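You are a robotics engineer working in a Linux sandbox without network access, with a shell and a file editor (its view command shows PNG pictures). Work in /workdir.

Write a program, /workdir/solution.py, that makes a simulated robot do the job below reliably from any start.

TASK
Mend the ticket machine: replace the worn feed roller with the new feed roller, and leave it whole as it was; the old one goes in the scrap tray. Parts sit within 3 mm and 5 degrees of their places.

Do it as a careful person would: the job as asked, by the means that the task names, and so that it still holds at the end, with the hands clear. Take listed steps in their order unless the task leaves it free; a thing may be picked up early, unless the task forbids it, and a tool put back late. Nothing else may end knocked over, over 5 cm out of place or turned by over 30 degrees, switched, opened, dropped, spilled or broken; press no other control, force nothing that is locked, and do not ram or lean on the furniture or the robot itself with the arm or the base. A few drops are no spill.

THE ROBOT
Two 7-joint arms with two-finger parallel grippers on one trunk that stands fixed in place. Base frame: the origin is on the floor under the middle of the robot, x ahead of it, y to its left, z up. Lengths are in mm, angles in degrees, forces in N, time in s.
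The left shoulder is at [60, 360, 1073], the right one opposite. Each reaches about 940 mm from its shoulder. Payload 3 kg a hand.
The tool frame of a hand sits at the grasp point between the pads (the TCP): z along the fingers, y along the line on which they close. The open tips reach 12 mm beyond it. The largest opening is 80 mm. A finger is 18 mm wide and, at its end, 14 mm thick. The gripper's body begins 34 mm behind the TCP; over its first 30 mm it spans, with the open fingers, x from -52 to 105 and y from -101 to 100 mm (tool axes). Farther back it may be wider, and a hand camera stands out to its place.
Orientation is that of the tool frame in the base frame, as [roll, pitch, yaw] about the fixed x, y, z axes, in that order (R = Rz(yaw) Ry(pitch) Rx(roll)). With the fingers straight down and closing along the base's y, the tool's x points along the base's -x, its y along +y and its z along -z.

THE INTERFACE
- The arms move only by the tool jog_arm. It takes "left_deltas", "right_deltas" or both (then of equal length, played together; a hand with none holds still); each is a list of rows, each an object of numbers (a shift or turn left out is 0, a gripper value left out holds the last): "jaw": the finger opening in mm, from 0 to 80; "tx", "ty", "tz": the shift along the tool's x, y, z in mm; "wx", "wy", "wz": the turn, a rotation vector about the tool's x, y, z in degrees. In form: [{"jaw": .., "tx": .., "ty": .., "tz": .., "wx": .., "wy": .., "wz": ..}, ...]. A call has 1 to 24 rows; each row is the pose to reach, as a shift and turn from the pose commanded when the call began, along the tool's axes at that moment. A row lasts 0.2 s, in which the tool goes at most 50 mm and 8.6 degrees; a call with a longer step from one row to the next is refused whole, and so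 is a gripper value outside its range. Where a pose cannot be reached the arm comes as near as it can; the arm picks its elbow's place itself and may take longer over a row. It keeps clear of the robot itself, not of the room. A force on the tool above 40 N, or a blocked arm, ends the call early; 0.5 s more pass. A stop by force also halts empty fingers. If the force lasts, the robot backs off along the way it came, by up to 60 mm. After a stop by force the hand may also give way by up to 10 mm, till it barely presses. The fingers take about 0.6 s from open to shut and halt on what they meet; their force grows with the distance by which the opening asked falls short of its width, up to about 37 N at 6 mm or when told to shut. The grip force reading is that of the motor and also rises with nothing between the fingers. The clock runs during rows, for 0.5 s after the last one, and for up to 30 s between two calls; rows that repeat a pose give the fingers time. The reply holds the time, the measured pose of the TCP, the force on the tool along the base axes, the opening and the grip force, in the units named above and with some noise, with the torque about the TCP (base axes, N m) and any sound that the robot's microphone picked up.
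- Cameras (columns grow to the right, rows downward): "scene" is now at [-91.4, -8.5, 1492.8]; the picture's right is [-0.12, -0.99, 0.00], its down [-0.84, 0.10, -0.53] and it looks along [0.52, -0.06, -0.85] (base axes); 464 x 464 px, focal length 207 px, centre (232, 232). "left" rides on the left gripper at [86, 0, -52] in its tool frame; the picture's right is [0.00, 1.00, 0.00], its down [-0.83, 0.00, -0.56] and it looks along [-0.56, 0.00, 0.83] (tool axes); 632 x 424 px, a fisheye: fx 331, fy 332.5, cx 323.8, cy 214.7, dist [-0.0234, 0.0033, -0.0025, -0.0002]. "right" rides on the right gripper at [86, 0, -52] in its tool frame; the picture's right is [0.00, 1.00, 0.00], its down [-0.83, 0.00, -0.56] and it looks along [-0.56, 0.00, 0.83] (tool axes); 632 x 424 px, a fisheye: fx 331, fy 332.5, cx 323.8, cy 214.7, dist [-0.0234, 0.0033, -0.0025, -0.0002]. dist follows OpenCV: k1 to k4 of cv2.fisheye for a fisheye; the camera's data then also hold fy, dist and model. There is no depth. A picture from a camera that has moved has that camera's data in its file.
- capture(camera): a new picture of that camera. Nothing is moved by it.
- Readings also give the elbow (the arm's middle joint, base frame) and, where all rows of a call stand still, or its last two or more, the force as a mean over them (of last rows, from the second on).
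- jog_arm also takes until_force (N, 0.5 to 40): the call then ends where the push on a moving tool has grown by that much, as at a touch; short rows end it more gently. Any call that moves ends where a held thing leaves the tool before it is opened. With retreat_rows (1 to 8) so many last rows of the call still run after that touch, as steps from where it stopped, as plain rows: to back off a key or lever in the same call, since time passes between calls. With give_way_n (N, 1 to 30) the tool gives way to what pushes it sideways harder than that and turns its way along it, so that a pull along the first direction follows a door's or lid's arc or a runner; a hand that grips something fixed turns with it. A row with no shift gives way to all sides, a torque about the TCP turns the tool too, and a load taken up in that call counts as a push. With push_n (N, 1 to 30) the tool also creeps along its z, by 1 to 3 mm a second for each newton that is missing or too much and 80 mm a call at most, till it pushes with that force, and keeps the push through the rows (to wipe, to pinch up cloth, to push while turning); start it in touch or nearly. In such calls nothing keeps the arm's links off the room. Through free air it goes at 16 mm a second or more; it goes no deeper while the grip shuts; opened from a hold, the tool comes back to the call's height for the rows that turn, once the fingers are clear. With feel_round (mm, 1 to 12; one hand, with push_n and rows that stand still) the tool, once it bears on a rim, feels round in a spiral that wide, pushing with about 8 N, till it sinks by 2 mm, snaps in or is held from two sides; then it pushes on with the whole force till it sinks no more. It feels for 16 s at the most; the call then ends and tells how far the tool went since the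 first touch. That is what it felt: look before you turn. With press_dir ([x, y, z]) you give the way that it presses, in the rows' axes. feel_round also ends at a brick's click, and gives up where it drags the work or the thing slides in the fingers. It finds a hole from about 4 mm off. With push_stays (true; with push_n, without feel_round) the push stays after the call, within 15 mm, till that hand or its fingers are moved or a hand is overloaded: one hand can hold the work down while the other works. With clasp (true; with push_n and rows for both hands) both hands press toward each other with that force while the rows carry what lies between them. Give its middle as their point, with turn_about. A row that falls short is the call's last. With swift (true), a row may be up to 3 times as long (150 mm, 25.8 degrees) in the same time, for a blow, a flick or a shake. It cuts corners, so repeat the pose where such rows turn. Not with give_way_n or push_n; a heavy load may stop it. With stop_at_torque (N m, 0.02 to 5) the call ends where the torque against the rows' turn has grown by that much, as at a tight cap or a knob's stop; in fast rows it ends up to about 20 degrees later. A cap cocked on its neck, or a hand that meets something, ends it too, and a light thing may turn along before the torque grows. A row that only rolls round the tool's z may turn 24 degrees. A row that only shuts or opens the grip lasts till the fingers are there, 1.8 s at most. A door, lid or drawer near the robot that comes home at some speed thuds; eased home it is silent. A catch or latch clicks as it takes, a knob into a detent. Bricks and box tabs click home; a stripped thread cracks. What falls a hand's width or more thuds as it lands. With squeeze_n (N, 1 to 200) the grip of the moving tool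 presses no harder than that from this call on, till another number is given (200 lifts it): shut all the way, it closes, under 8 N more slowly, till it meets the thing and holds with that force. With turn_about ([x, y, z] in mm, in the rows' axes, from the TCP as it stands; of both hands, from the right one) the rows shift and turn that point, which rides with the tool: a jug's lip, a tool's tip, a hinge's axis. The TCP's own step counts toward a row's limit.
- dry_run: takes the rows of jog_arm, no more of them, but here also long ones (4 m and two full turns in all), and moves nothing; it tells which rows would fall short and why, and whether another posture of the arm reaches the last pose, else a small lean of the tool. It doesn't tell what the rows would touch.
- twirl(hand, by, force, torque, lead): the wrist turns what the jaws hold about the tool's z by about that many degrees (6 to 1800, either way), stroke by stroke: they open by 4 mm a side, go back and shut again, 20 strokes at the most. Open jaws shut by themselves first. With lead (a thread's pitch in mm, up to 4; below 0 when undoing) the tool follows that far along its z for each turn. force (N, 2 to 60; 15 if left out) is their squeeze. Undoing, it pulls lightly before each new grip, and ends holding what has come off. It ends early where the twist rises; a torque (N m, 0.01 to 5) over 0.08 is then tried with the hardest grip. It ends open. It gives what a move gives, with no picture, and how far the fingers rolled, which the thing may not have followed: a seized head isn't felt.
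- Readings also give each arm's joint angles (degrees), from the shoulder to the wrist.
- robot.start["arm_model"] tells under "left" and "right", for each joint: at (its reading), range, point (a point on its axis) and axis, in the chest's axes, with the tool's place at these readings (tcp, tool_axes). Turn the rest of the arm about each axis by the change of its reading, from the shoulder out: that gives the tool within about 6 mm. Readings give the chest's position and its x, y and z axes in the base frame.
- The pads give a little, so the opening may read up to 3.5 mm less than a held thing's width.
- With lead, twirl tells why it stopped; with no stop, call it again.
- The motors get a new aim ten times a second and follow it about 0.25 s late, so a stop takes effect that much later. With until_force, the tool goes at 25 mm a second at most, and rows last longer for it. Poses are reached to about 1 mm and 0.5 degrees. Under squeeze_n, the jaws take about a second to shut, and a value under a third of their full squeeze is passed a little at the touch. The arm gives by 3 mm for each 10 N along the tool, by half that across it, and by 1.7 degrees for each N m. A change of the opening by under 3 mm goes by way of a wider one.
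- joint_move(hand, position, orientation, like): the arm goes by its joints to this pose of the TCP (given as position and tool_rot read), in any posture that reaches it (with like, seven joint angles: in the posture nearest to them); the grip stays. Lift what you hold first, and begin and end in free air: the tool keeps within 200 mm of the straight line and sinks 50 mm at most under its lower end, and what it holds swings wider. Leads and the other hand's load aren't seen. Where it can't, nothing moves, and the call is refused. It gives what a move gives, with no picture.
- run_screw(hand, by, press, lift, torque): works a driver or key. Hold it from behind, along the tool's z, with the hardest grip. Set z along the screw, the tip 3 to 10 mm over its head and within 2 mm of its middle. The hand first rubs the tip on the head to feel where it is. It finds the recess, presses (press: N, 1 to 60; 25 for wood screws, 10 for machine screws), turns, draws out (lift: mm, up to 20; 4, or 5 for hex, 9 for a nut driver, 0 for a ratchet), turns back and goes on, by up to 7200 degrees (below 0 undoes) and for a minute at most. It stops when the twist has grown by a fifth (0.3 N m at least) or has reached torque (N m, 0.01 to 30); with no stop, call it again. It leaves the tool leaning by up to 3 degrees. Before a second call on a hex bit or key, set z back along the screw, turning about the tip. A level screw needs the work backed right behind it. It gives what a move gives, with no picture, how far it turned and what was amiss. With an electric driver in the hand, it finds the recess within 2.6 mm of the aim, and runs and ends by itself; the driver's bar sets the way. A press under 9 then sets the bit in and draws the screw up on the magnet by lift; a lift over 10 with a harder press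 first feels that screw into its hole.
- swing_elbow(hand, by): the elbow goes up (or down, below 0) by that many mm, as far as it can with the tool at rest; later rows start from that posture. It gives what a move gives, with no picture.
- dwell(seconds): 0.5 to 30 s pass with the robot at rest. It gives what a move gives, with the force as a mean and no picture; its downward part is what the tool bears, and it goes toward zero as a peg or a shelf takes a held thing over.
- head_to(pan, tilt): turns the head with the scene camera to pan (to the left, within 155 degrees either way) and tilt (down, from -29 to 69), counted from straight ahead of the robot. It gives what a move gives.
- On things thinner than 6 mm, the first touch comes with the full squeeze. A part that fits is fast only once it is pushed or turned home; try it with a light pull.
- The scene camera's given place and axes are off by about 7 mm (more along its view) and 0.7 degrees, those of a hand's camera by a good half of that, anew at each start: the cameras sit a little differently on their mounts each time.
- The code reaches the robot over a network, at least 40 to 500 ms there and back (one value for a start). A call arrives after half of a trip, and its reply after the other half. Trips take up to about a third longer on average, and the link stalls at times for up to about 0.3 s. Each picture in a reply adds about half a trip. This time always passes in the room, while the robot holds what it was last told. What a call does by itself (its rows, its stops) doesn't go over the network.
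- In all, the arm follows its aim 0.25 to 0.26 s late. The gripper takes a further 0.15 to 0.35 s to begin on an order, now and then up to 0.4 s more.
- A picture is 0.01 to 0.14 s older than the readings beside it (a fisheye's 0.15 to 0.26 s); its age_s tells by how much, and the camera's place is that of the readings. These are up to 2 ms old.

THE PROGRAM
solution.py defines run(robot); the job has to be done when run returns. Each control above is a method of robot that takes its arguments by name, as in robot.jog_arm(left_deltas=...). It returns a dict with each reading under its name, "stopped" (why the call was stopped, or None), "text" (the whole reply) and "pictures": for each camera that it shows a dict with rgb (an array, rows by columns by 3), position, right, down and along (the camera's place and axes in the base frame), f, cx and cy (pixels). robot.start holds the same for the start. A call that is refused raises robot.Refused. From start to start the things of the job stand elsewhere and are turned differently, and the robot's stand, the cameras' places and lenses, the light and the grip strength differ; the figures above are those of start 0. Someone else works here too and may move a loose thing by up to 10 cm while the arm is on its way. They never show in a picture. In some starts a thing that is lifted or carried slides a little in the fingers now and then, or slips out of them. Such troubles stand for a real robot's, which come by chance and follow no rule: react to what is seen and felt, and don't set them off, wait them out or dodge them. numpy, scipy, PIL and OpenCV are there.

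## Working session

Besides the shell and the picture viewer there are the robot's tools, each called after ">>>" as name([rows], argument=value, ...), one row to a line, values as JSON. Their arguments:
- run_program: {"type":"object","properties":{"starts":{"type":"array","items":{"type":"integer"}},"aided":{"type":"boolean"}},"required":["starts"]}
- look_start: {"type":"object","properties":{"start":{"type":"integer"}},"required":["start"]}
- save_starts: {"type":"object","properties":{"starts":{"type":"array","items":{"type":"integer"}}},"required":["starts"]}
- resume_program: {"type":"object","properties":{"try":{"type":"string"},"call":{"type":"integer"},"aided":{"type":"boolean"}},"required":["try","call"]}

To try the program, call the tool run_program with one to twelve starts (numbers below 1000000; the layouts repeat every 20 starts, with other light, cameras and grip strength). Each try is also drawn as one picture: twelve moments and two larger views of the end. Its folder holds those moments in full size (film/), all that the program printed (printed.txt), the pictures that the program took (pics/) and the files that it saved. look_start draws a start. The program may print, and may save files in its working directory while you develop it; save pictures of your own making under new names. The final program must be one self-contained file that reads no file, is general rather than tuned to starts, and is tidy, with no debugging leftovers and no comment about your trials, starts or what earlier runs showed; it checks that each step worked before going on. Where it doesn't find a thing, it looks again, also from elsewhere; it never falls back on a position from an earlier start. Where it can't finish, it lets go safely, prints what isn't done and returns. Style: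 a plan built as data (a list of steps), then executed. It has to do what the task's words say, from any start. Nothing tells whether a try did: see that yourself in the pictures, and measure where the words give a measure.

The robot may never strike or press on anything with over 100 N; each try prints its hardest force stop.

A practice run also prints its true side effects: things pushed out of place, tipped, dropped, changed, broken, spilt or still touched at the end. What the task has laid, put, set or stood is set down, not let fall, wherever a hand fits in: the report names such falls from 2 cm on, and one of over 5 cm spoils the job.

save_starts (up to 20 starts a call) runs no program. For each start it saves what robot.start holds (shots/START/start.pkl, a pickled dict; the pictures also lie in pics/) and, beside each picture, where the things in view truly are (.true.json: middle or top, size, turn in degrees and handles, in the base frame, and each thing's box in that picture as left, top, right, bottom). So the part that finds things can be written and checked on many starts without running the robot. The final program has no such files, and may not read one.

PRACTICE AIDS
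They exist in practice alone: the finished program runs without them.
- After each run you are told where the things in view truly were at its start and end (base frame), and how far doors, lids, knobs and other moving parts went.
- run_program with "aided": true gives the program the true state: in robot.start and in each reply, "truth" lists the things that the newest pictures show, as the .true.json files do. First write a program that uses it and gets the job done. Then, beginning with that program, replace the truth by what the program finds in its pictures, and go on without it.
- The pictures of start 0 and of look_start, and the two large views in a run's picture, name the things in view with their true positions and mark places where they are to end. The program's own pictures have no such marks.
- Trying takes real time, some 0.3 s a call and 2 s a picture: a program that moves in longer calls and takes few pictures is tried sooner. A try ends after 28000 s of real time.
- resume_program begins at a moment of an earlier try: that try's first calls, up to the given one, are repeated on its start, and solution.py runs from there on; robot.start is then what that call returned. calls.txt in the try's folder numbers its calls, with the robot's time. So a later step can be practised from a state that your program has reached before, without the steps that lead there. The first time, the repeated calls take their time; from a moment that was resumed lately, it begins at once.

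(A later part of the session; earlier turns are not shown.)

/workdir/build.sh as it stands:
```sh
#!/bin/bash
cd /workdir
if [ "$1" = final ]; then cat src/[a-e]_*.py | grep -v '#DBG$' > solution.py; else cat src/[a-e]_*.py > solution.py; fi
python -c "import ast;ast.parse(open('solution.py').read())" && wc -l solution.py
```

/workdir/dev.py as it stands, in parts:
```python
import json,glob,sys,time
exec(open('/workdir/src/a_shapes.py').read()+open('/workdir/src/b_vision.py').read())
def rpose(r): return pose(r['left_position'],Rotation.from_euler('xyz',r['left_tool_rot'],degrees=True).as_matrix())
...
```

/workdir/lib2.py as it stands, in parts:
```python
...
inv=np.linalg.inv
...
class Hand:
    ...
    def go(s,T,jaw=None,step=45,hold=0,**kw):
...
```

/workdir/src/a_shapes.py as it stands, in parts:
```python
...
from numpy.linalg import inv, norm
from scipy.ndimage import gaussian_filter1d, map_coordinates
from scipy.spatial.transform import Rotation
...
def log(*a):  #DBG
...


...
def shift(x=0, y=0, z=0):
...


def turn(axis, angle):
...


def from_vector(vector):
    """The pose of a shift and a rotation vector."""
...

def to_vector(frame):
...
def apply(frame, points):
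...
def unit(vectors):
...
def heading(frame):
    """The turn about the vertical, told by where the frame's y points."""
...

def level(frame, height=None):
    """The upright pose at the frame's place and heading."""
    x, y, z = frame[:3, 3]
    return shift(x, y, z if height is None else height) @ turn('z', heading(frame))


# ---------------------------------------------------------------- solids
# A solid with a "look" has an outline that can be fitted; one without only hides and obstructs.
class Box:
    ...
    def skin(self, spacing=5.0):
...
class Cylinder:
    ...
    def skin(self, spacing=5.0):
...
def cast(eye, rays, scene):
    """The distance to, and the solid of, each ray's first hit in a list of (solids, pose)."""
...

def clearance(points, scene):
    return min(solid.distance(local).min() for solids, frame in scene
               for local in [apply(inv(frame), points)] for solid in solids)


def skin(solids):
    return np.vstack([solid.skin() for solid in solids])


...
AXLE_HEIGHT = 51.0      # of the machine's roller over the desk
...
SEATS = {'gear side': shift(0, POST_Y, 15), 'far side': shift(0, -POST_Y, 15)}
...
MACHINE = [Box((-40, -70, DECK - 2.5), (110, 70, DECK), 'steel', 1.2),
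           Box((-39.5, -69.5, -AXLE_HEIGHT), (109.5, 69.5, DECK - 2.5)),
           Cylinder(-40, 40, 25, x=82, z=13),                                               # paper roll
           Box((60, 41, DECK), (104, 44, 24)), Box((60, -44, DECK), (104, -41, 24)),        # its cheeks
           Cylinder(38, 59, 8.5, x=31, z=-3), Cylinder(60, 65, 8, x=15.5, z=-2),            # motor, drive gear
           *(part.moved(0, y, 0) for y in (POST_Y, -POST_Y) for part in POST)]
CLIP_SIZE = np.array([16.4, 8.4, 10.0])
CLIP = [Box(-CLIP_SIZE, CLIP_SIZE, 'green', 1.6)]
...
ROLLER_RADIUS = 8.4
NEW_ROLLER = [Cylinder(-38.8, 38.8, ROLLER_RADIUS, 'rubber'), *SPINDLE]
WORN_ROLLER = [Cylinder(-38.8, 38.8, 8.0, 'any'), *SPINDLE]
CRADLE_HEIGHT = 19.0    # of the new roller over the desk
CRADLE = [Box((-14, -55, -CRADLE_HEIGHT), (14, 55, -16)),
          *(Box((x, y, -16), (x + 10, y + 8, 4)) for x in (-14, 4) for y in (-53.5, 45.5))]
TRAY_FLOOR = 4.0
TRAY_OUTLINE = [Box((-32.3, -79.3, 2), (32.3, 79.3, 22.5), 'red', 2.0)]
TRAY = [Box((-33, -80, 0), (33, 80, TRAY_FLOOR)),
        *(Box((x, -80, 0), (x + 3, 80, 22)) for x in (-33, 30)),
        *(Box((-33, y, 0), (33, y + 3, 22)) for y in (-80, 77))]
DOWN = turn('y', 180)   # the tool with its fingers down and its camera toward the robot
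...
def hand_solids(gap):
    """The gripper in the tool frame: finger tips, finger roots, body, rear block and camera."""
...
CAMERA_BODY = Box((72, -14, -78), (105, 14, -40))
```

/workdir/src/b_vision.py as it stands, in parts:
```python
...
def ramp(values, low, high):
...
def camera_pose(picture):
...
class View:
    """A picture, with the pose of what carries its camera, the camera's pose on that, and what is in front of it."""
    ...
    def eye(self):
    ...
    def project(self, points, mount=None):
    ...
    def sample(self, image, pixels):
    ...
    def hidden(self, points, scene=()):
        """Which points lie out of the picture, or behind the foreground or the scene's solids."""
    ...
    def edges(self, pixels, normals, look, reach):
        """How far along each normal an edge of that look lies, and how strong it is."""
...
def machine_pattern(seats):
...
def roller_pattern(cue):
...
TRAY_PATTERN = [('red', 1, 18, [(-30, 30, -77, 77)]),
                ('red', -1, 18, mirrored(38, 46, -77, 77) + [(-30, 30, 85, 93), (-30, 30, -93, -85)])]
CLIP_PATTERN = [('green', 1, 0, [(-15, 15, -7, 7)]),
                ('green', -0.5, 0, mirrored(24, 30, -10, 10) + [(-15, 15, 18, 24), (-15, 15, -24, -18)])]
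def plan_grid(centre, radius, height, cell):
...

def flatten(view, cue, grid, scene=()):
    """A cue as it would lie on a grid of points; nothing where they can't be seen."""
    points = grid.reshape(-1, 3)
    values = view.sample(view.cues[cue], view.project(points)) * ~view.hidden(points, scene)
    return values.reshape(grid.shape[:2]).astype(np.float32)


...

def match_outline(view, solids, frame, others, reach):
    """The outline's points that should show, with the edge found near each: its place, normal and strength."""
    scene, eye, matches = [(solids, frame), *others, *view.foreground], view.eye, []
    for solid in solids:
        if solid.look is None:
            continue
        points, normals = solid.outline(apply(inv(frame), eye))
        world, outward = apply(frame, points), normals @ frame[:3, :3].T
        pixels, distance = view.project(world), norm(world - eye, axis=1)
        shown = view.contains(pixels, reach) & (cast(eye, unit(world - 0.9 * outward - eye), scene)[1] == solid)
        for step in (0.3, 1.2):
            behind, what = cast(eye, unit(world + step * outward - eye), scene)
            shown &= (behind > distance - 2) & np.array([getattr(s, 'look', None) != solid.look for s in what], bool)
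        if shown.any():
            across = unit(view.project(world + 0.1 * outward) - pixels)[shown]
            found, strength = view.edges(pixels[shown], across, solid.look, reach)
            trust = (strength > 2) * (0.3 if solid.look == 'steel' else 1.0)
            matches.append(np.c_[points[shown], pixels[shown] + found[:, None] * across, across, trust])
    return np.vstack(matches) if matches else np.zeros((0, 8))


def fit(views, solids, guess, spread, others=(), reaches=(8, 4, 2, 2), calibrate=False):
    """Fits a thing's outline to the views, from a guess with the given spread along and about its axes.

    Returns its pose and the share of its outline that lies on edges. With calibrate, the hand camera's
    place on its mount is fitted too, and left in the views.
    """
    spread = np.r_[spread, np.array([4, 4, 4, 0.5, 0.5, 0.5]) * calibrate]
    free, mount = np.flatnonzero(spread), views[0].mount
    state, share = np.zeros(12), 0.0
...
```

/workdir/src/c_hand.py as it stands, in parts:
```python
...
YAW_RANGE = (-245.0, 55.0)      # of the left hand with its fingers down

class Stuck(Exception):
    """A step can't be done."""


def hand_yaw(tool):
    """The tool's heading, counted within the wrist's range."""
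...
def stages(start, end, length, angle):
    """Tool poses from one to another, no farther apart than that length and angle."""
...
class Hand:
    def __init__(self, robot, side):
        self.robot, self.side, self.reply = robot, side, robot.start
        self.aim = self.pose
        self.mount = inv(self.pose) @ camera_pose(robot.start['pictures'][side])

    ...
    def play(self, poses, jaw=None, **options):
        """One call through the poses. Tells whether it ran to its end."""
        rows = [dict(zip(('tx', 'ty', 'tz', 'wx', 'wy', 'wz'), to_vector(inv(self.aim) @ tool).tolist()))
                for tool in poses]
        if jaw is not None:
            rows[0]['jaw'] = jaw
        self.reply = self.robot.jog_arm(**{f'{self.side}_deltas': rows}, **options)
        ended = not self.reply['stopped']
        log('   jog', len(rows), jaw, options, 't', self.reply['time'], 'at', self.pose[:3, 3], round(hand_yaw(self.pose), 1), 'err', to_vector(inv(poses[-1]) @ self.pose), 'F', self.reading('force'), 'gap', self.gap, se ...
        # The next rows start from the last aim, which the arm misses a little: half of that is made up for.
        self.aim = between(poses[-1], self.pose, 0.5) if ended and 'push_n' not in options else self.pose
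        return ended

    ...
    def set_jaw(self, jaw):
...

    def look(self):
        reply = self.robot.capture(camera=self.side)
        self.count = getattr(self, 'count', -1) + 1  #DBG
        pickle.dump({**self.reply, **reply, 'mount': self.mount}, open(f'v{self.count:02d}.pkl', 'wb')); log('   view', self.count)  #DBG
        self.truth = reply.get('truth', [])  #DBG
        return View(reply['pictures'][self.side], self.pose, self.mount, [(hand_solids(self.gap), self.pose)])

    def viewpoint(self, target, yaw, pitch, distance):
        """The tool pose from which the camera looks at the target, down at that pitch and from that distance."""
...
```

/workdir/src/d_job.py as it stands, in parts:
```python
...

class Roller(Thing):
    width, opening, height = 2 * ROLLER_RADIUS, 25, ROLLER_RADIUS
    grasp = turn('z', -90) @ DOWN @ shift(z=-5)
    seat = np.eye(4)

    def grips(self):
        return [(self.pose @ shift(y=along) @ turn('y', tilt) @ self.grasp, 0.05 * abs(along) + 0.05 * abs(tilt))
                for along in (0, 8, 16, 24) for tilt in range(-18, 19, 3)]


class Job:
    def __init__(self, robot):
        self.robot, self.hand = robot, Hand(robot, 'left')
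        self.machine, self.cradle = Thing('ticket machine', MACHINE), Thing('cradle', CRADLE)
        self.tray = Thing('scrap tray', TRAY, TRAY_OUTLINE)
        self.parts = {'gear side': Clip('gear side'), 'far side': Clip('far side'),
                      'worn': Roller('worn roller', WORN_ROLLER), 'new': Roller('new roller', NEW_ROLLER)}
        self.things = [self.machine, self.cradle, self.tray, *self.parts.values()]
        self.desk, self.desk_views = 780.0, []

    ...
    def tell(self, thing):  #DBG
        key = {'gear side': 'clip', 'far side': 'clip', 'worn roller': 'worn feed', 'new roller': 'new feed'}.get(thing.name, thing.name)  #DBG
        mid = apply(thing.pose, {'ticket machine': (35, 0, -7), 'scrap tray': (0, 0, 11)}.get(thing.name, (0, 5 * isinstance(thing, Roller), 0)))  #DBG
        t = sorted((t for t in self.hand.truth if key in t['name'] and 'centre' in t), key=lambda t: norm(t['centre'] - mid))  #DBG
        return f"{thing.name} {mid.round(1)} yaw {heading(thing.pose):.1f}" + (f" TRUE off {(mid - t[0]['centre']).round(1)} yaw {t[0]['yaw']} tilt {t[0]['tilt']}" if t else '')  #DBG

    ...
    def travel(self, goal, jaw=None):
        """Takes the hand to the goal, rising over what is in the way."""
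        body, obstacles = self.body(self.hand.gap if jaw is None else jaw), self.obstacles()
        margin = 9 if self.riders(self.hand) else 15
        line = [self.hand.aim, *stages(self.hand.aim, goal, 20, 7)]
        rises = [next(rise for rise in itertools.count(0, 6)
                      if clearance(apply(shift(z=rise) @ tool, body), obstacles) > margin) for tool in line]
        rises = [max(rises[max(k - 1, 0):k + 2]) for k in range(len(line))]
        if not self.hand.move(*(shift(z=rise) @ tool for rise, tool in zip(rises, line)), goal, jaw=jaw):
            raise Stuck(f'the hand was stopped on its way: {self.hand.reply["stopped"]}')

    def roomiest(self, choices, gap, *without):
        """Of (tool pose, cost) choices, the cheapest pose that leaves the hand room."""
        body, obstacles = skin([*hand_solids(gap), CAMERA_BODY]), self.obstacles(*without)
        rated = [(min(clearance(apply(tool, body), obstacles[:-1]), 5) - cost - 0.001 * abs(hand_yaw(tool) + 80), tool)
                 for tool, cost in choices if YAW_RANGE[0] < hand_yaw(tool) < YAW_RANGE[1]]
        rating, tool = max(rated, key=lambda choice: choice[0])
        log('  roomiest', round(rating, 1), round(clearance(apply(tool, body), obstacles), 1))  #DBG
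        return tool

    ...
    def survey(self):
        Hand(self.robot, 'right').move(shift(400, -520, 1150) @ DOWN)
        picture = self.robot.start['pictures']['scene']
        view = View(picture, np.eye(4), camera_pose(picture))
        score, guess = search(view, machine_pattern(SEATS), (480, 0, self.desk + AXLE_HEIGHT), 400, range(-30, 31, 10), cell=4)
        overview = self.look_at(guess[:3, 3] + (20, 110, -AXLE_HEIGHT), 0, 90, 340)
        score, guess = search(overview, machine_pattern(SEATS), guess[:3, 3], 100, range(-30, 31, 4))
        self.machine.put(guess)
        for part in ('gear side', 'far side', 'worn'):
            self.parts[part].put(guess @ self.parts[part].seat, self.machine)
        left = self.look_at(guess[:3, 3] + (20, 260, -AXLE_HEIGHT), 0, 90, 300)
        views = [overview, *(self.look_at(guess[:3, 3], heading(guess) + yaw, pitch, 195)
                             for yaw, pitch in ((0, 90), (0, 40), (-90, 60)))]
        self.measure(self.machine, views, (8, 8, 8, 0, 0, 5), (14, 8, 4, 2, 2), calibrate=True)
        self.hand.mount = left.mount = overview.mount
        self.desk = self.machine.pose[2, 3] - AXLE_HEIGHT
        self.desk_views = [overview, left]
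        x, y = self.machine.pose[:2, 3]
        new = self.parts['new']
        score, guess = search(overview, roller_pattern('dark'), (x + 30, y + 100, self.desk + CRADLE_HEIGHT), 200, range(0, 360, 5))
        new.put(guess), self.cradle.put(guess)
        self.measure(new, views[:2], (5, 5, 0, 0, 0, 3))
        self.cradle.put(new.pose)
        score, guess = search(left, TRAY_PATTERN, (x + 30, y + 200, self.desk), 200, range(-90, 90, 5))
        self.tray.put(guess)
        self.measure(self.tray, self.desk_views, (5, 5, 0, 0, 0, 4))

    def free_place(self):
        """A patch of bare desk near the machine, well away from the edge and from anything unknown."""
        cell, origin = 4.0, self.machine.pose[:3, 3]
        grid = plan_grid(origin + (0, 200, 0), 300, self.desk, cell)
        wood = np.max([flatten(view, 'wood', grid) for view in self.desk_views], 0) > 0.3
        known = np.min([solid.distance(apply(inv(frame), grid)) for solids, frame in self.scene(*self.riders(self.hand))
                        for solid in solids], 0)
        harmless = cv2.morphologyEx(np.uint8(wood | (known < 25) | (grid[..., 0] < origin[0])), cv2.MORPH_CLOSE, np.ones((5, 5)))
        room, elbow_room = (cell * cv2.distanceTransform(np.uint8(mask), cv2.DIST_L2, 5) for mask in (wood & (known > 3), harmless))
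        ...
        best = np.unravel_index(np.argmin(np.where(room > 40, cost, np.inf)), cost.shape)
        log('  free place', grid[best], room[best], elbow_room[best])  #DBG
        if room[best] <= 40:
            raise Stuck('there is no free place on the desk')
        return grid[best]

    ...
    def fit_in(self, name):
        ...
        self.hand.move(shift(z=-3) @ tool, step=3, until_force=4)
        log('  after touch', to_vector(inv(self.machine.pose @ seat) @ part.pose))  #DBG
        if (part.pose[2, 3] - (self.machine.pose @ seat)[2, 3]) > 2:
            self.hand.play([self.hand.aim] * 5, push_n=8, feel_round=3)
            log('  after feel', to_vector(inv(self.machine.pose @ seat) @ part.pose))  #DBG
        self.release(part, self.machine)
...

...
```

```bash
cd /workdir; python - <<'E'
s=open('src/b_vision.py').read()
old=s[s.index("def flatten("):s.index("def match_outline(")]
new='''def flatten(views, cues, grid, scene=()):
    """Each cue as it would lie on a grid of points: its mean over the views that see a point."""
    points = grid.reshape(-1, 3)
    sights = [(view, view.project(points), ~view.hidden(points, scene)) for view in views]
    count = np.maximum(sum(seen * 1 for *_, seen in sights), 1)
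    return {cue: np.float32(sum(view.sample(view.cues[cue], pixels) * seen for view, pixels, seen in sights) / count)
            .reshape(grid.shape[:2]) for cue in cues}


def search(views, pattern, centre, radius, yaws, heights, scene=(), cell=3.0):
    """The scores and upright poses of a pattern's best few matches within a radius, the best first."""
    extent = int(max(np.hypot(max(map(abs, r[:2])), max(map(abs, r[2:])))
                     for *_, rectangles in pattern for r in rectangles) / cell) + 1
    grid, offsets = plan_grid(centre, radius + extent * cell, 0, cell), plan_grid((0, 0), extent * cell, 0, cell)
    cues, rises = {cue for cue, *_ in pattern}, {rise for _, _, rise, _ in pattern}
    maps = {height + rise: flatten(views, cues, grid + (0, 0, height + rise), scene)
            for height in heights for rise in rises}
    peaks = []
    for yaw in yaws:
        x, y, _ = np.moveaxis(apply(turn('z', -yaw), offsets), -1, 0)
        masks = [sum(ramp(np.minimum(x - x0, x1 - x), -cell / 2, cell / 2)
                     * ramp(np.minimum(y - y0, y1 - y), -cell / 2, cell / 2) for x0, x1, y0, y1 in rectangles)
                 for *_, rectangles in pattern]
        for height in heights:
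            score = sum(weight * cv2.matchTemplate(maps[height + rise][cue], np.float32(mask / mask.sum()), cv2.TM_CCORR)
                        for (cue, weight, rise, _), mask in zip(pattern, masks))
            summits = np.argwhere((score == maximum_filter(score, 7)) & (score > 0.1))
            peaks += [(score[i, j], *grid[i + extent, j + extent, :2], height, yaw) for i, j in summits]
    best = []
    for score, x, y, z, yaw in sorted(peaks, reverse=True)[:500]:
        if len(best) < 3 and all(norm(frame[:2, 3] - (x, y)) > 20 for _, frame in best):
            best.append((score, shift(x, y, z) @ turn('z', yaw)))
    return best


'''
s=s.replace(old,new)
old=s[s.index("def fit("):]
new='''def fit(views, solids, guess, spread, others=(), reaches=(12, 6, 3, 2), axes=np.eye(3), calibrate=False):
    """Fits a thing's outline to the views, from a guess with the given spread along and about the axes.

    Returns its pose and the share of its outline that lies on edges. With calibrate, the hand camera's
    place on its mount is fitted too, and left in the views.
    """
    spread = np.r_[spread, np.array([4, 4, 4, 0.5, 0.5, 0.5]) * calibrate]
    free, mount, pivot = np.flatnonzero(spread), views[0].mount, pose(guess[:3, 3], axes)
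    state, share = np.zeros(12), 0.0

    def placed(values):
        return pivot @ from_vector(values[:6]) @ inv(pivot) @ guess

    def misses(values):
        frame, moved = placed(values), mount @ from_vector(values[6:])
        return np.concatenate([np.sum((view.project(apply(frame, m[:, :3]), moved) - m[:, 3:5]) * m[:, 5:7], 1)
                               for view, m in zip(views, matches)])

    for reach in reaches:
        matches = [match_outline(view, solids, placed(state), others, reach) for view in views]
        trust = np.concatenate([m[:, 7] for m in matches])
        if np.count_nonzero(trust) < 12:
            return guess, 0.0
        miss = misses(state)
        slopes = np.stack([(misses(state + 1e-3 * np.eye(12)[k]) - miss) / 1e-3 for k in free], 1)
        stiffness, step = 1 / spread[free] ** 2, np.zeros(len(free))
        for scale in np.geomspace(reach, max(reach / 5, 0.5), 10):
            weights = trust / (1 + ((miss + slopes @ step) / scale) ** 2)
            step = -np.linalg.solve(slopes.T @ (slopes * weights[:, None]) + np.diag(stiffness),
                                    slopes.T @ (weights * miss) + stiffness * state[free])
        state[free] += step
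        share = np.mean((trust > 0) & (np.abs(miss + slopes @ step) < 1.3))
        for view in views:
            view.mount = mount @ from_vector(state[6:])
    return placed(state), share


def hollowness(views, frame, side, scene):
    """How much darker than its rim the middle of a clip's top (side 1) or bottom (-1) shows; None if unseen."""
    along, z = np.linspace(-11, 11, 9), side * CLIP_SIZE[2]
    middle = apply(frame, [(x, y, z) for x in along for y in (-3, 0, 3)])
    rim = apply(frame, [(x, y, z) for x in along for y in (-6.8, 6.8)])
    contrasts = []
    for view in views:
        facing = side * frame[:3, 2] @ unit(view.eye - middle.mean(0))
        if facing > 0.3 and view.hidden(middle, scene).mean() < 0.5:
            inner, outer = (np.median(view.sample(view.rgb[..., 1], view.project(points))) for points in (middle, rim))
            contrasts.append(np.log((outer + 1) / (inner + 1)))
    return np.mean(contrasts) if contrasts else None
'''
s=s.replace(old,new)
open('src/b_vision.py','w').write(s)
s=open('src/a_shapes.py').read()
s=s.replace("gaussian_filter1d, map_coordinates","gaussian_filter1d, map_coordinates, maximum_filter")
old=s[s.index("def level("):s.index("# ---------------------------------------------------------------- solids")]
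s=s.replace(old,'''def lean(direction):
    """The angle between a direction and straight up."""
    return np.degrees(np.arccos(np.clip(direction[2], -1, 1)))


def upright(place, y_axis):
    """The pose with that y whose z is as near to straight up as can be."""
    x_axis = unit(np.cross(y_axis, (0, 0, 1)))
    return pose(place, np.c_[x_axis, y_axis, np.cross(x_axis, y_axis)])


''')
old=s[s.index("def clearance("):s.index("def skin(solids)")]
s=s.replace(old,'''def clearances(points, scene):
    """How near the points come to each solid of the scene."""
    return np.array([solid.distance(local).min() for solids, frame in scene
                     for local in [apply(inv(frame), points)] for solid in solids])


''')
open('src/a_shapes.py','w').write(s)
s=open('src/c_hand.py').read()
s=s.replace('''class Stuck(Exception):
    """A step can't be done."""
''','''class Setback(Exception):
    """An attempt went wrong, but another may work."""


class Stuck(Exception):
    """A step can't be done."""
''')
s=s.replace('''        self.aim = self.pose
        self.mount''','''        self.aim, self.sound = self.pose, ''
        self.mount''')
s=s.replace('''        ended = not self.reply['stopped']
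''','''        ended, self.sound = not self.reply['stopped'], str(self.reply.get('heard') or self.sound)
''')
s=s.replace('''    def look(self):''','''    def push_down(self, force, **options):
        self.play([self.aim] * 6, push_n=force, press_dir=(-self.aim[2, :3]).tolist(), **options)

    def look(self):''')
open('src/c_hand.py','w').write(s)
E
cat > src/d_things.py <<'E'


# ---------------------------------------------------------------- what is known of the things

LYING = (5, 5, 0, 0, 0, 3)          # spreads of a guess: of a thing on a known level,
ANYHOW = (5, 5, 5, 6, 6, 6)         # of one that may lie in any way,
GRIPPED = (4, 0.5, 3, 1, 6, 1)      # and, in the tool's axes, of one between the fingers


class Thing:
    """Something with a shape and a pose. It may ride on a holder: the machine or the hand."""
    yaws, heights, stances, spread = range(-90, 90, 6), (0,), (np.eye(4),), LYING

    def __init__(self, name, solids, pattern=None, outline=None):
        self.name, self.solids, self.pattern, self.outline = name, solids, pattern, outline or solids
        self.holder, self.local = None, None

    @property
    def pose(self):
        return self.local if self.holder is None else self.holder.pose @ self.local

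    @property
    def place(self):
        return self.pose[:3, 3]

    def put(self, frame, holder=None):
        self.holder, self.local = holder, frame if holder is None else inv(holder.pose) @ frame


class Machine(Thing):
    yaws, heights = range(-45, 46, 5), (AXLE_HEIGHT,)


class Part(Thing):
    """A thing that the hand moves. Its grips and its ways of lying are lists of (pose, cost)."""
    spread = ANYHOW

    def seated(self):
        """Its offset from its seat is small enough; the pose must be the machine's."""
        raise NotImplementedError


class Clip(Part):
    yaws, heights = range(0, 180, 15), range(10, 80, 10)
    stances = (np.eye(4), turn('x', 90), *(turn('z', yaw) @ turn('y', 90) for yaw in (0, 45, 90, 135)))

    def __init__(self, side):
        super().__init__(f'{side} clip', CLIP, CLIP_PATTERN)
        self.seat = SEATS[side]

    def grips(self):
        """Across its length if possible. A tipped clip is gripped askew, so that the hand can stand it up."""
        top, grips = self.pose[:3, 2], []
        tilts, backs = ((0, -10, 10), (5.5, 8)) if lean(top) < 20 else (range(-45, 46, 5), (5.5, 8, 11))
        for k, sign, tilt, back in itertools.product((0, 1), (1, -1), tilts, backs):
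            if abs(self.pose[2, k]) < 0.5:
                tool = upright(self.place, sign * self.pose[:3, k]) @ turn('y', tilt) @ DOWN @ shift(z=-back)
                askew = np.degrees(np.arccos(np.clip(-tool[:3, 2] @ top, -1, 1)))
                grips.append((tool, 8 * k + 0.25 * askew + 1.2 * back, 2 * CLIP_SIZE[k]))
        return grips

    def in_seat(self):
        return [(self.seat @ turn('z', yaw), 0) for yaw in (0, 180)]

    def lying(self):
        """Upright, or else rolled about the line on which the fingers close."""
        axis = self.local[1, :3]
        return [(from_vector(np.r_[0, 0, 0, angle * axis]), 0.3 * abs(angle) + 15 * (25 < abs(angle) < 70))
                for angle in range(-120, 121, 5)]


class Roller(Part):
    yaws, heights = range(0, 360, 6), (8, 19, 30, 40, 50, 60)
    stances = tuple(turn('z', yaw) @ turn('x', slope) for yaw in (0, 180) for slope in (0, -12, 12))
    seat = np.eye(4)

    def grips(self):
        """Round the rubber, if possible with the camera over the gear."""
        frame = upright(self.place, self.pose[:3, 1])
        return [(frame @ shift(y=along) @ turn('y', tilt) @ turn('z', yaw) @ DOWN @ shift(z=-5),
                 0.04 * abs(along) + 6 * (yaw > 0), 2 * ROLLER_RADIUS)
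                for along in (0, 8, 16, 24, -12, -24) for tilt in range(-21, 22, 3) for yaw in (-90, 90)]

    def lying(self):
        return [(turn('y', roll), 0) for roll in range(0, 360, 3)]

    in_seat = lying
E
python - <<'E'
s=open('/workdir/src/d_things.py').read()
old=s[s.index('class Part(Thing):'):s.index('class Clip(Part)')]
s=s.replace(old,'')
s=s.replace('''class Clip(Part):
    yaws, heights = range(0, 180, 15), range(10, 80, 10)
''','''# A part offers its grips as (tool pose, cost, width), and its ways of lying or sitting as (pose, cost).

class Clip(Thing):
    yaws, heights, spread = range(0, 180, 15), range(10, 80, 10), ANYHOW
''')
s=s.replace('''class Roller(Part):
    yaws, heights = range(0, 360, 6), (8, 19, 30, 40, 50, 60)
''','''class Roller(Thing):
    yaws, heights, spread = range(0, 360, 6), (8, 19, 30, 40, 50, 60), ANYHOW
''')
open('/workdir/src/d_things.py','w').write(s)
E
git init -q . 2>/dev/null; mv src/d_job.py src/old_job.txt
cat > src/e_job.py <<'E'


# ---------------------------------------------------------------- the job

USUAL_DESK = 780.0      # a first guess at the desk's height
HOVER = 40.0            # how far short of a grip the hand stops to look
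ATTEMPTS = 7


class Job:
    def __init__(self, robot):
        self.robot, self.hand = robot, Hand(robot, 'left')
        self.machine, self.cradle = Machine('ticket machine', MACHINE), Thing('cradle', CRADLE)
        self.tray = Thing('scrap tray', TRAY, TRAY_PATTERN, TRAY_OUTLINE)
        self.clips = [Clip(side) for side in SEATS]
        self.worn = Roller('worn roller', WORN_ROLLER, roller_pattern('tan'))
        self.new = Roller('new roller', NEW_ROLLER, roller_pattern('dark'))
        self.things = [self.machine, self.cradle, self.tray, *self.clips, self.worn, self.new]
        self.desk, self.desk_views = USUAL_DESK, []
        self.opening, self.blocked = 80.0, []

    def thing(self, name):
        return next(thing for thing in self.things if thing.name == name)

    def riders(self, holder):
        return [thing for thing in self.things if thing.holder is holder]

    def scene(self, *without):
        return [(thing.solids, thing.pose) for thing in self.things if thing.local is not None and thing not in without]

    def tell(self, thing):  #DBG
        key = 'clip' if 'clip' in thing.name else thing.name.replace('roller', 'feed')  #DBG
        mid = apply(thing.pose, {'ticket machine': (35, 0, -7), 'scrap tray': (0, 0, 11)}.get(thing.name, (0, 5 * isinstance(thing, Roller), 0)))  #DBG
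        t = sorted((t for t in self.hand.truth if key in t['name'] and 'centre' in t), key=lambda t: norm(t['centre'] - mid))  #DBG
        return f"{thing.name} {mid.round(1)} yaw {heading(thing.pose):.1f} lean {lean(thing.pose[:3, 1 if isinstance(thing, Roller) else 2]):.0f}" + (f" TRUE off {(mid - t[0]['centre']).round(1)} yaw {t[0]['yaw']} tilt {t[0]['tilt']}" if t else '')  #DBG

    # ------------------------------------------------------------ moving

    def obstacles(self, *without):
        desk = Box((-3000, -3000, 0), (3000, 3000, self.desk))
        return [*self.scene(*self.riders(self.hand), *without), ([desk], np.eye(4))]

    def check_hold(self):
        for part in self.riders(self.hand):
            if self.hand.gap < 10:
                part.put(part.pose)
                raise Setback(f'the {part.name} is not in the fingers')

    def move(self, *waypoints, **options):
        """A move that must reach its end."""
        ended = self.hand.move(*waypoints, **options)
        self.check_hold()
        miss = to_vector(inv(waypoints[-1]) @ self.hand.pose)
        if not ended or norm(miss[:3]) > 6 or norm(miss[3:]) > 3:
            self.blocked.append(waypoints[-1])
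            raise Setback('the hand did not get where it should')

    def travel(self, goal, jaw=None):
        """Takes the hand to the goal, rising over what is in the way."""
        load = [apply(part.local, skin(part.solids)) for part in self.riders(self.hand)]
        body = np.vstack([skin([*hand_solids(jaw or self.hand.gap), CAMERA_BODY]), *load])
        obstacles, margin = self.obstacles(), 9 if load else 15
        line = [self.hand.aim, *stages(self.hand.aim, goal, 20 if load else 35, 7)]
        rises = [next(rise for rise in itertools.count(0, 6)
                      if clearances(apply(shift(z=rise) @ tool, body), obstacles).min() > margin) for tool in line]
        rises = maximum_filter(rises, 3)
        self.move(*(shift(z=rise) @ tool for rise, tool in zip(rises, line)), goal, jaw=jaw)

    def roomiest(self, choices, *without, most_lean=47):
        """The best of (tool pose, cost, opening) choices, and how near the hand then comes to anything."""
        obstacles, best = self.obstacles(*without), (np.inf, None, -np.inf)
        bodies = {opening: skin([*hand_solids(opening), CAMERA_BODY]) for opening in {c[2] for c in choices}}
        for choice in sorted(choices, key=lambda choice: choice[1] + 0.04 * lean(-choice[0][:3, 2])):
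            tool, cost, opening = choice
            tilt, yaw = lean(-tool[:3, 2]), hand_yaw(tool)
            misses = [to_vector(inv(tool) @ other) for other in self.blocked]
            cost += 0.04 * tilt + 0.004 * abs(yaw + 80) + 6 * sum(norm(m[:3]) < 60 and norm(m[3:]) < 8 for m in misses)
            if cost < best[0] and tilt < most_lean and YAW_RANGE[0] < yaw < YAW_RANGE[1]:
                room = clearances(apply(tool, bodies[opening]), obstacles)
                cost += np.sum(np.maximum(5 - room, 0) ** 2 / 8 + 10 * np.maximum(0.5 - room, 0))
                best = min(best, (cost, choice, room.min()), key=lambda rated: rated[0])
        log('  roomiest', round(best[0], 1), round(best[2], 1), best[1] and (round(lean(-best[1][0][:3, 2])), round(hand_yaw(best[1][0])), best[1][2]))  #DBG
        return best[1:]

    # ------------------------------------------------------------ looking

    def look_at(self, target, yaw, pitch, distance):
        self.travel(self.hand.viewpoint(target, yaw, pitch, distance), jaw=None if self.riders(self.hand) else 80)
        return self.hand.look()

    def look_over(self, x, y):
        """Two views of the desk from high up."""
        return [self.look_at((x, y + aside, self.desk), 0, 90, 330) for aside in (-75, 75)]

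    def look_round(self, target, yaw=0):
        """Three close views: from above, from the front and from the left."""
        distance = np.clip(245 - (target[2] - self.desk), 190, 235)
        return [self.look_at(target, yaw + side, pitch, distance) for side, pitch in ((0, 90), (0, 42), (-90, 58))]

    def fitted(self, thing, views, guess, spread, **options):
        """The pose of the thing, with all that rides on it, as fitted to the views, and the share that fits."""
        riders = self.riders(thing)
        solids = [*thing.outline, *(solid.moved(*part.local[:3, 3]) for part in riders for solid in part.outline)]
        return fit(views, solids, guess, spread, self.scene(thing, *riders), **options)

    def confirm(self, thing, views, spread=LYING, **options):
        """Whether the thing shows about where it is thought to be. If so, its pose is brought up to date."""
        frame, share = self.fitted(thing, views, thing.pose, spread, **options)
        change = to_vector(inv(thing.pose) @ frame)  #DBG
        if share > 0.45:
            thing.put(frame, thing.holder)
        log('  measure', round(share, 2), 'change', change, self.tell(thing))  #DBG
        return share > 0.45

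    def spot(self, thing, views, near, radius, heights=None):
        """Searches the views for the thing. If it shows, its pose is set."""
        pattern = thing.pattern or machine_pattern([clip.side for clip in self.clips if clip.holder is thing])
        heights = [self.desk + height for height in thing.heights] if heights is None else heights
        others = self.scene(thing, *self.riders(thing))
        matches = search(views, pattern, near, radius, thing.yaws, heights, others, 3.0 if radius > 50 else 2.0)
        fits = [(*self.fitted(thing, views, guess @ stance, thing.spread, reaches=(12, 8, 4, 2, 2)), score)
                for score, guess in matches if score > 0.6 * matches[0][0] for stance in thing.stances]
        frame, share, score = max(fits, key=lambda f: f[1] + 0.5 * f[2], default=(None, 0, 0))
        if share < 0.45:
            log('  ! spot failed', thing.name, [(round(f[1], 2), round(float(f[2]), 2)) for f in fits])  #DBG
            return False
        if isinstance(thing, Clip):
            top, bottom = (hollowness(views, frame, side, others) for side in (1, -1))
            log('  ! hollow', top, bottom)  #DBG
            if (0.15 if top is None else top) > (0.15 if bottom is None else bottom):
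                frame = frame @ turn('x', 180)
        thing.put(frame)
        log('  ! spot', round(share, 2), round(float(score), 2), self.tell(thing), [round(f[1], 2) for f in fits])  #DBG
        return True

    def find(self, thing, near):
        """Looks for the thing round a place, then farther out, and measures it from close by."""
        for aside in ((0, 0), (60, 190), (0, -190), (-130, 40), (0, 380)):
            x, y = near[:2] + aside
            views = self.look_over(x, y)
            self.desk_views = [*self.desk_views[-2:], *views]
            for other in (self.machine, self.tray):
                if other is not thing and other.local is not None and not self.confirm(other, views):
                    self.spot(other, views, other.place, 120)
            if self.spot(thing, views, (x, y), 170):
                heights = thing.place[2] + np.array([-8, 0, 8] if thing.spread is ANYHOW else [0])
                if self.spot(thing, self.look_round(thing.place), thing.place, 18, heights):
                    return
        raise Stuck(f'the {thing.name} cannot be found')

    def approach(self, thing, goal, jaw=None):
        """Goes to a tool pose given in the thing's frame and makes sure that the thing is still there."""
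        for _ in range(4):
            self.travel(thing.pose @ goal, jaw)
            view, before = self.hand.look(), thing.pose
            self.check_grip(view)
            if self.confirm(thing, [view]):
                return
            self.find(thing, thing.place)
            if np.abs(to_vector(inv(before) @ thing.pose)).max() > 3:
                raise Setback(f'the {thing.name} has moved')
            self.travel(thing.pose @ goal, jaw)
            return

    def check_grip(self, view):
        """Measures how a held part lies in the fingers, where it may have slid."""
        for part in self.riders(self.hand):
            tool = self.hand.pose
            shifts = [np.eye(4), *(tool @ shift(x, 0, z) @ turn('y', angle) @ inv(tool)
                                   for x, z, angle in ((6, 0, 0), (-6, 0, 0), (0, 5, 0), (0, 0, 14), (0, 0, -14)))]
            fits = [self.fitted(part, [view], slide @ part.pose, GRIPPED, axes=tool[:3, :3]) for slide in shifts]
            frame, share = max(fits, key=lambda f: f[1] + 0.1 * (f is fits[0]))
            change = to_vector(part.local @ inv(part.pose) @ frame @ inv(part.local))  #DBG
            if share > 0.3:
                part.put(frame, self.hand)
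            log('  measure', round(share, 2), 'change', change, 'held', self.tell(part))  #DBG

    def free_place(self):
        """A patch of bare desk, well away from the edge, the machine and anything unknown."""
        cell, origin = 4.0, self.machine.place
        grid = plan_grid(origin + (0, 200, 0), 300, self.desk, cell)
        wood = np.max([flatten([view], ['wood'], grid)['wood'] for view in self.desk_views], 0) > 0.3
        zenith = origin + (0, 0, 1e5)
        covers = cast(zenith, unit(grid.reshape(-1, 3) - zenith), self.scene(*self.riders(self.hand)))[0]
        covered = np.isfinite(covers).reshape(wood.shape)
        harmless = wood | maximum_filter(covered, 13) | (grid[..., 0] < origin[0])
        harmless = cv2.morphologyEx(np.uint8(harmless), cv2.MORPH_CLOSE, np.ones((5, 5)))
        room, elbow_room = (cell * cv2.distanceTransform(np.uint8(mask), cv2.DIST_L2, 5)
                            for mask in (wood & ~covered, harmless))
        distance = norm(grid - apply(self.machine.pose, (35, 0, -AXLE_HEIGHT)), axis=-1)
        cost = 0.5 * distance + 10 * np.maximum(70 - room, 0) + 4 * np.maximum(125 - elbow_room, 0)
        cost[(room < 35) | (distance < 190)] = np.inf
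        best = np.unravel_index(np.argmin(cost), cost.shape)
        log('  free place', grid[best], room[best], elbow_room[best])  #DBG
        if np.isinf(cost[best]):
            raise Stuck('there is no free place on the desk')
        return grid[best]

    # ------------------------------------------------------------ handling

    def pick(self, part):
        grips = [(tool, cost, round(width + (16 if width > 20 else 8))) for tool, cost, width in part.grips()]
        choice, _ = self.roomiest(grips, part)
        if choice is None:
            raise Stuck(f'the {part.name} cannot be gripped')
        base = part.holder or part
        grip, self.opening = inv(base.pose) @ choice[0], choice[2]
        self.approach(base, grip @ shift(z=-HOVER), self.opening)
        self.move(base.pose @ grip @ shift(z=-20), step=20, until_force=8)
        self.move(base.pose @ grip, step=4, until_force=8)
        self.hand.set_jaw(0)
        part.put(part.pose, self.hand)
        self.check_hold()
        self.move(shift(z=8) @ self.hand.aim, shift(z=24) @ self.hand.aim, step=4)
        self.check_grip(self.hand.look())

    def holding(self, goals, most_lean=47):
        """The best of (pose, cost) goals for the held part, and the room that it leaves the opened hand."""
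        part, = self.riders(self.hand)
        choice, room = self.roomiest([(goal @ inv(part.local), cost, self.opening) for goal, cost in goals], most_lean=most_lean)
        return None if choice is None else choice[0] @ part.local, room

    def release(self, part):
        self.hand.set_jaw(self.opening)
        part.put(part.pose)
        self.move(self.hand.aim @ shift(z=-HOVER), step=12)

    def lower(self, part, goal):
        """Lowers the held part onto what is under it, and lets go."""
        tool = goal @ inv(part.local)
        if self.hand.move(shift(z=5) @ tool, step=5, until_force=3):
            self.hand.move(shift(z=-5) @ tool, step=0.7, until_force=2)
        self.check_hold()
        log('  down', round(part.place[2] - goal[2, 3], 1))  #DBG
        if part.place[2] - goal[2, 3] > 8:
            self.blocked.append(tool)
            raise Setback(f'the {part.name} met something on its way down')
        self.release(part)
        if not self.confirm(part, [self.hand.look()], (4, 4, 1, 2, 2, 4)):
            self.find(part, part.place)

    def lay_on_desk(self, part):
        place, points, goals = self.free_place(), skin(part.solids), []
        for yaw, (way, cost) in itertools.product((0, 45, 90, -45, 180, 225, 270, 135), part.lying()):
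            frame = turn('z', yaw) @ way
            goals.append((pose(place - (0, 0, apply(frame, points)[:, 2].min())) @ frame, cost + 3 * (yaw > 90 and isinstance(part, Roller))))
        goal, _ = self.holding(goals)
        self.travel(shift(z=25) @ goal @ inv(part.local))
        self.check_grip(self.hand.look())
        self.lower(part, goal)

    def lay_in_tray(self, part):
        middle = shift(0, -5, TRAY_FLOOR + ROLLER_RADIUS)
        goal, _ = self.holding([(self.tray.pose @ turn('z', yaw) @ middle @ way, cost)
                                for yaw in (0, 180) for way, cost in part.lying()])
        way = inv(self.tray.pose) @ goal
        self.approach(self.tray, shift(z=30) @ way @ inv(part.local))
        self.lower(part, self.tray.pose @ way)

    def fit_in(self, part):
        goal, room = self.holding([(self.machine.pose @ way, cost) for way, cost in part.in_seat()], most_lean=18)
        if room < 0.5:      # gripped the wrong way for this
            return self.lay_on_desk(part)
        way = inv(self.machine.pose) @ goal
        self.approach(self.machine, shift(z=30) @ way @ inv(part.local))
        goal = self.machine.pose @ way
        tool, is_clip = goal @ inv(part.local), isinstance(part, Clip)
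        self.move(shift(z=10 if is_clip else 19) @ tool, step=5, until_force=6)
        self.hand.sound = ''
        self.hand.move(shift(z=-3) @ tool, step=2, until_force=3)
        self.check_hold()
        log('  after touch', apply(inv(self.machine.pose), part.place) - way[:3, 3])  #DBG
        if part.place[2] - goal[2, 3] > 2.5:
            self.hand.push_down(8, feel_round=3)
        else:
            self.hand.push_down(8)
        self.check_hold()
        log('  after feel', apply(inv(self.machine.pose), part.place) - way[:3, 3])  #DBG
        if part.place[2] - goal[2, 3] > 3:
            raise Setback(f'the {part.name} did not go home')
        self.release(part)
        if is_clip and not self.hand.sound.endswith('snap'):
            self.press_home(part)
        self.check_seat(part, [self.hand.look()])

    def press_home(self, clip):
        """Presses on the clip with the shut finger tips."""
        log('  ! press', self.hand.sound)  #DBG
        tool = pose(clip.place + (0, 0, CLIP_SIZE[2] + 12), self.hand.aim[:3, :3])
        self.move(shift(z=8) @ tool, jaw=0)
        self.hand.move(shift(z=-4) @ tool, step=1.5, until_force=3)
        self.hand.push_down(9)
        self.move(shift(z=24) @ self.hand.aim, step=8)
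        log('  ! pressed', self.hand.sound)  #DBG

    def check_seat(self, part, views):
        """Makes the part one with the machine if it shows in its seat; else measures where it is."""
        part.put(self.machine.pose @ part.seat, self.machine)
        self.confirm(self.machine, views)
        frame, share = self.fitted(part, views, part.pose, (1, 1, 5, 3, 3, 2), axes=self.machine.pose[:3, :3])
        offset = to_vector(inv(part.pose) @ frame)
        log('  seat', round(share, 2), offset, self.tell(part))  #DBG
        if share < 0.45 or np.abs(offset).max() > 2.5:
            log('  ! not seated?', round(share, 2), offset)  #DBG
            part.put(part.pose)
            self.find(part, part.place)
            if self.near_seat(part):
                part.put(self.machine.pose @ part.seat, self.machine)

    # ------------------------------------------------------------ where parts are to end

    def near_seat(self, part):
        local = inv(self.machine.pose @ part.seat) @ part.pose
        slope = lean(local[:3, 2]) if isinstance(part, Clip) else lean(local[[0, 2, 1], 1])
        return norm(local[:3, 3]) < 2.5 and slope < 4

    def on_desk(self, part):
        return part.holder is None and part.place[2] < self.desk + 18 and norm(part.place - self.machine.place) > 150

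    def in_tray(self, part):
        ends = apply(inv(self.tray.pose) @ part.pose, [(0, -55, 0), (0, 65, 0)])
        return part.holder is None and np.all(np.abs(ends) < (30, 79, TRAY_FLOOR + ROLLER_RADIUS + 5))

    def in_machine(self, part):
        return part.holder is self.machine

    # ------------------------------------------------------------ the steps

    def survey(self):
        """Finds the machine, the new roller and the tray, and how the hand's camera sits on its mount."""
        Hand(self.robot, 'right').move(shift(400, -520, 1150) @ DOWN)
        picture, pattern = self.robot.start['pictures']['scene'], machine_pattern(SEATS)
        view, heights = View(picture, np.eye(4), camera_pose(picture)), [USUAL_DESK + AXLE_HEIGHT]
        matches = search([view], pattern, (480, 0), 400, range(-30, 31, 10), heights, cell=4)
        for x, y in [*(guess[:2, 3] for _, guess in matches[:1]), (450, -150), (450, 150), (450, -400)]:
            self.desk_views = self.look_over(x + 20, y + 185)
            matches = search(self.desk_views[:1], pattern, (x, y), 200, Machine.yaws, heights)
            if matches and matches[0][0] > 0.6 and self.calibrate(matches[0][1]):
                break
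        else:
            raise Stuck('the ticket machine cannot be found')
        beside = self.machine.place + (30, 150, 0)
        for thing, height in ((self.tray, 0), (self.new, CRADLE_HEIGHT)):
            if not self.spot(thing, self.desk_views, beside, 200, [self.desk + height]):
                self.find(thing, beside)
        if abs(self.new.place[2] - self.desk - CRADLE_HEIGHT) < 5:
            self.new.put(shift(*self.new.place[:2], self.desk + CRADLE_HEIGHT) @ turn('z', heading(self.new.pose)))
            self.confirm(self.new, self.desk_views)
            self.cradle.put(self.new.pose)

    def calibrate(self, guess):
        self.machine.put(guess)
        for part in (*self.clips, self.worn):
            part.put(guess @ part.seat, self.machine)
        views = [self.desk_views[0], *self.look_round(guess[:3, 3], heading(guess))]
        if not self.confirm(self.machine, views, (8, 8, 8, 0, 0, 5), reaches=(14, 8, 4, 2, 2), calibrate=True):
            return False
        self.hand.mount = self.desk_views[1].mount = views[0].mount
        self.desk = self.machine.place[2] - AXLE_HEIGHT
        return True

    def bring(self, name, where):
        """Brings a part to the desk, the tray or the machine, and tries again till it is seen to be there."""
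        part = self.thing(name)
        put, is_there = {'desk': (self.lay_on_desk, self.on_desk), 'tray': (self.lay_in_tray, self.in_tray),
                         'machine': (self.fit_in, self.in_machine)}[where]
        self.blocked, upset = [], False
        for _ in range(ATTEMPTS):
            try:
                if upset:
                    self.recover(part)
                    upset = False
                if is_there(part):
                    return
                if part.holder is not self.hand:
                    self.pick(part)
                put(part)
            except Setback as setback:
                log('  ! setback', setback)  #DBG
                print(f'{setback}: trying again')
                upset = True
        if upset or not is_there(part):
            raise Stuck(f'the {name} did not get to the {where}')

    def recover(self, part):
        """Gets the hand clear, and looks where the part is unless it is still held."""
        if part.holder is self.hand:
            return self.move(shift(z=20) @ self.hand.aim, step=5)
        self.hand.move(self.hand.aim @ shift(z=-HOVER), step=12)
        self.find(part.holder or part, part.place)

    def inspect(self):
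        self.look_round(self.machine.place, heading(self.machine.pose))
        self.look_over(*self.tray.place[:2])


PLAN = [
    ('survey the desk', Job.survey),
    ('take the gear side clip off', Job.bring, 'gear side clip', 'desk'),
    ('take the far side clip off', Job.bring, 'far side clip', 'desk'),
    ('lay the worn roller in the scrap tray', Job.bring, 'worn roller', 'tray'),
    ('fit the new roller', Job.bring, 'new roller', 'machine'),
    ('put the far side clip back', Job.bring, 'far side clip', 'machine'),
    ('put the gear side clip back', Job.bring, 'gear side clip', 'machine'),
    ('inspect the work', Job.inspect),
]


def run(robot):
    job = Job(robot)
    for number, (title, action, *arguments) in enumerate(PLAN):
        log(title)  #DBG
        try:
            action(job, *arguments)
        except (Stuck, Setback, robot.Refused) as trouble:
            log('  ! STUCK', trouble)  #DBG
            print(f'Stopped: {trouble}. Not done: {"; ".join(step[0] for step in PLAN[number:])}.')
            return
    print('Done: the new roller is clipped in, and the worn one is in the scrap tray.')
E
sed -i "s/        self.seat = SEATS\[side\]/        self.side, self.seat = side, SEATS[side]/" src/d_things.py; rm -rf .git; ./build.sh
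```

```text
1056 solution.py
```

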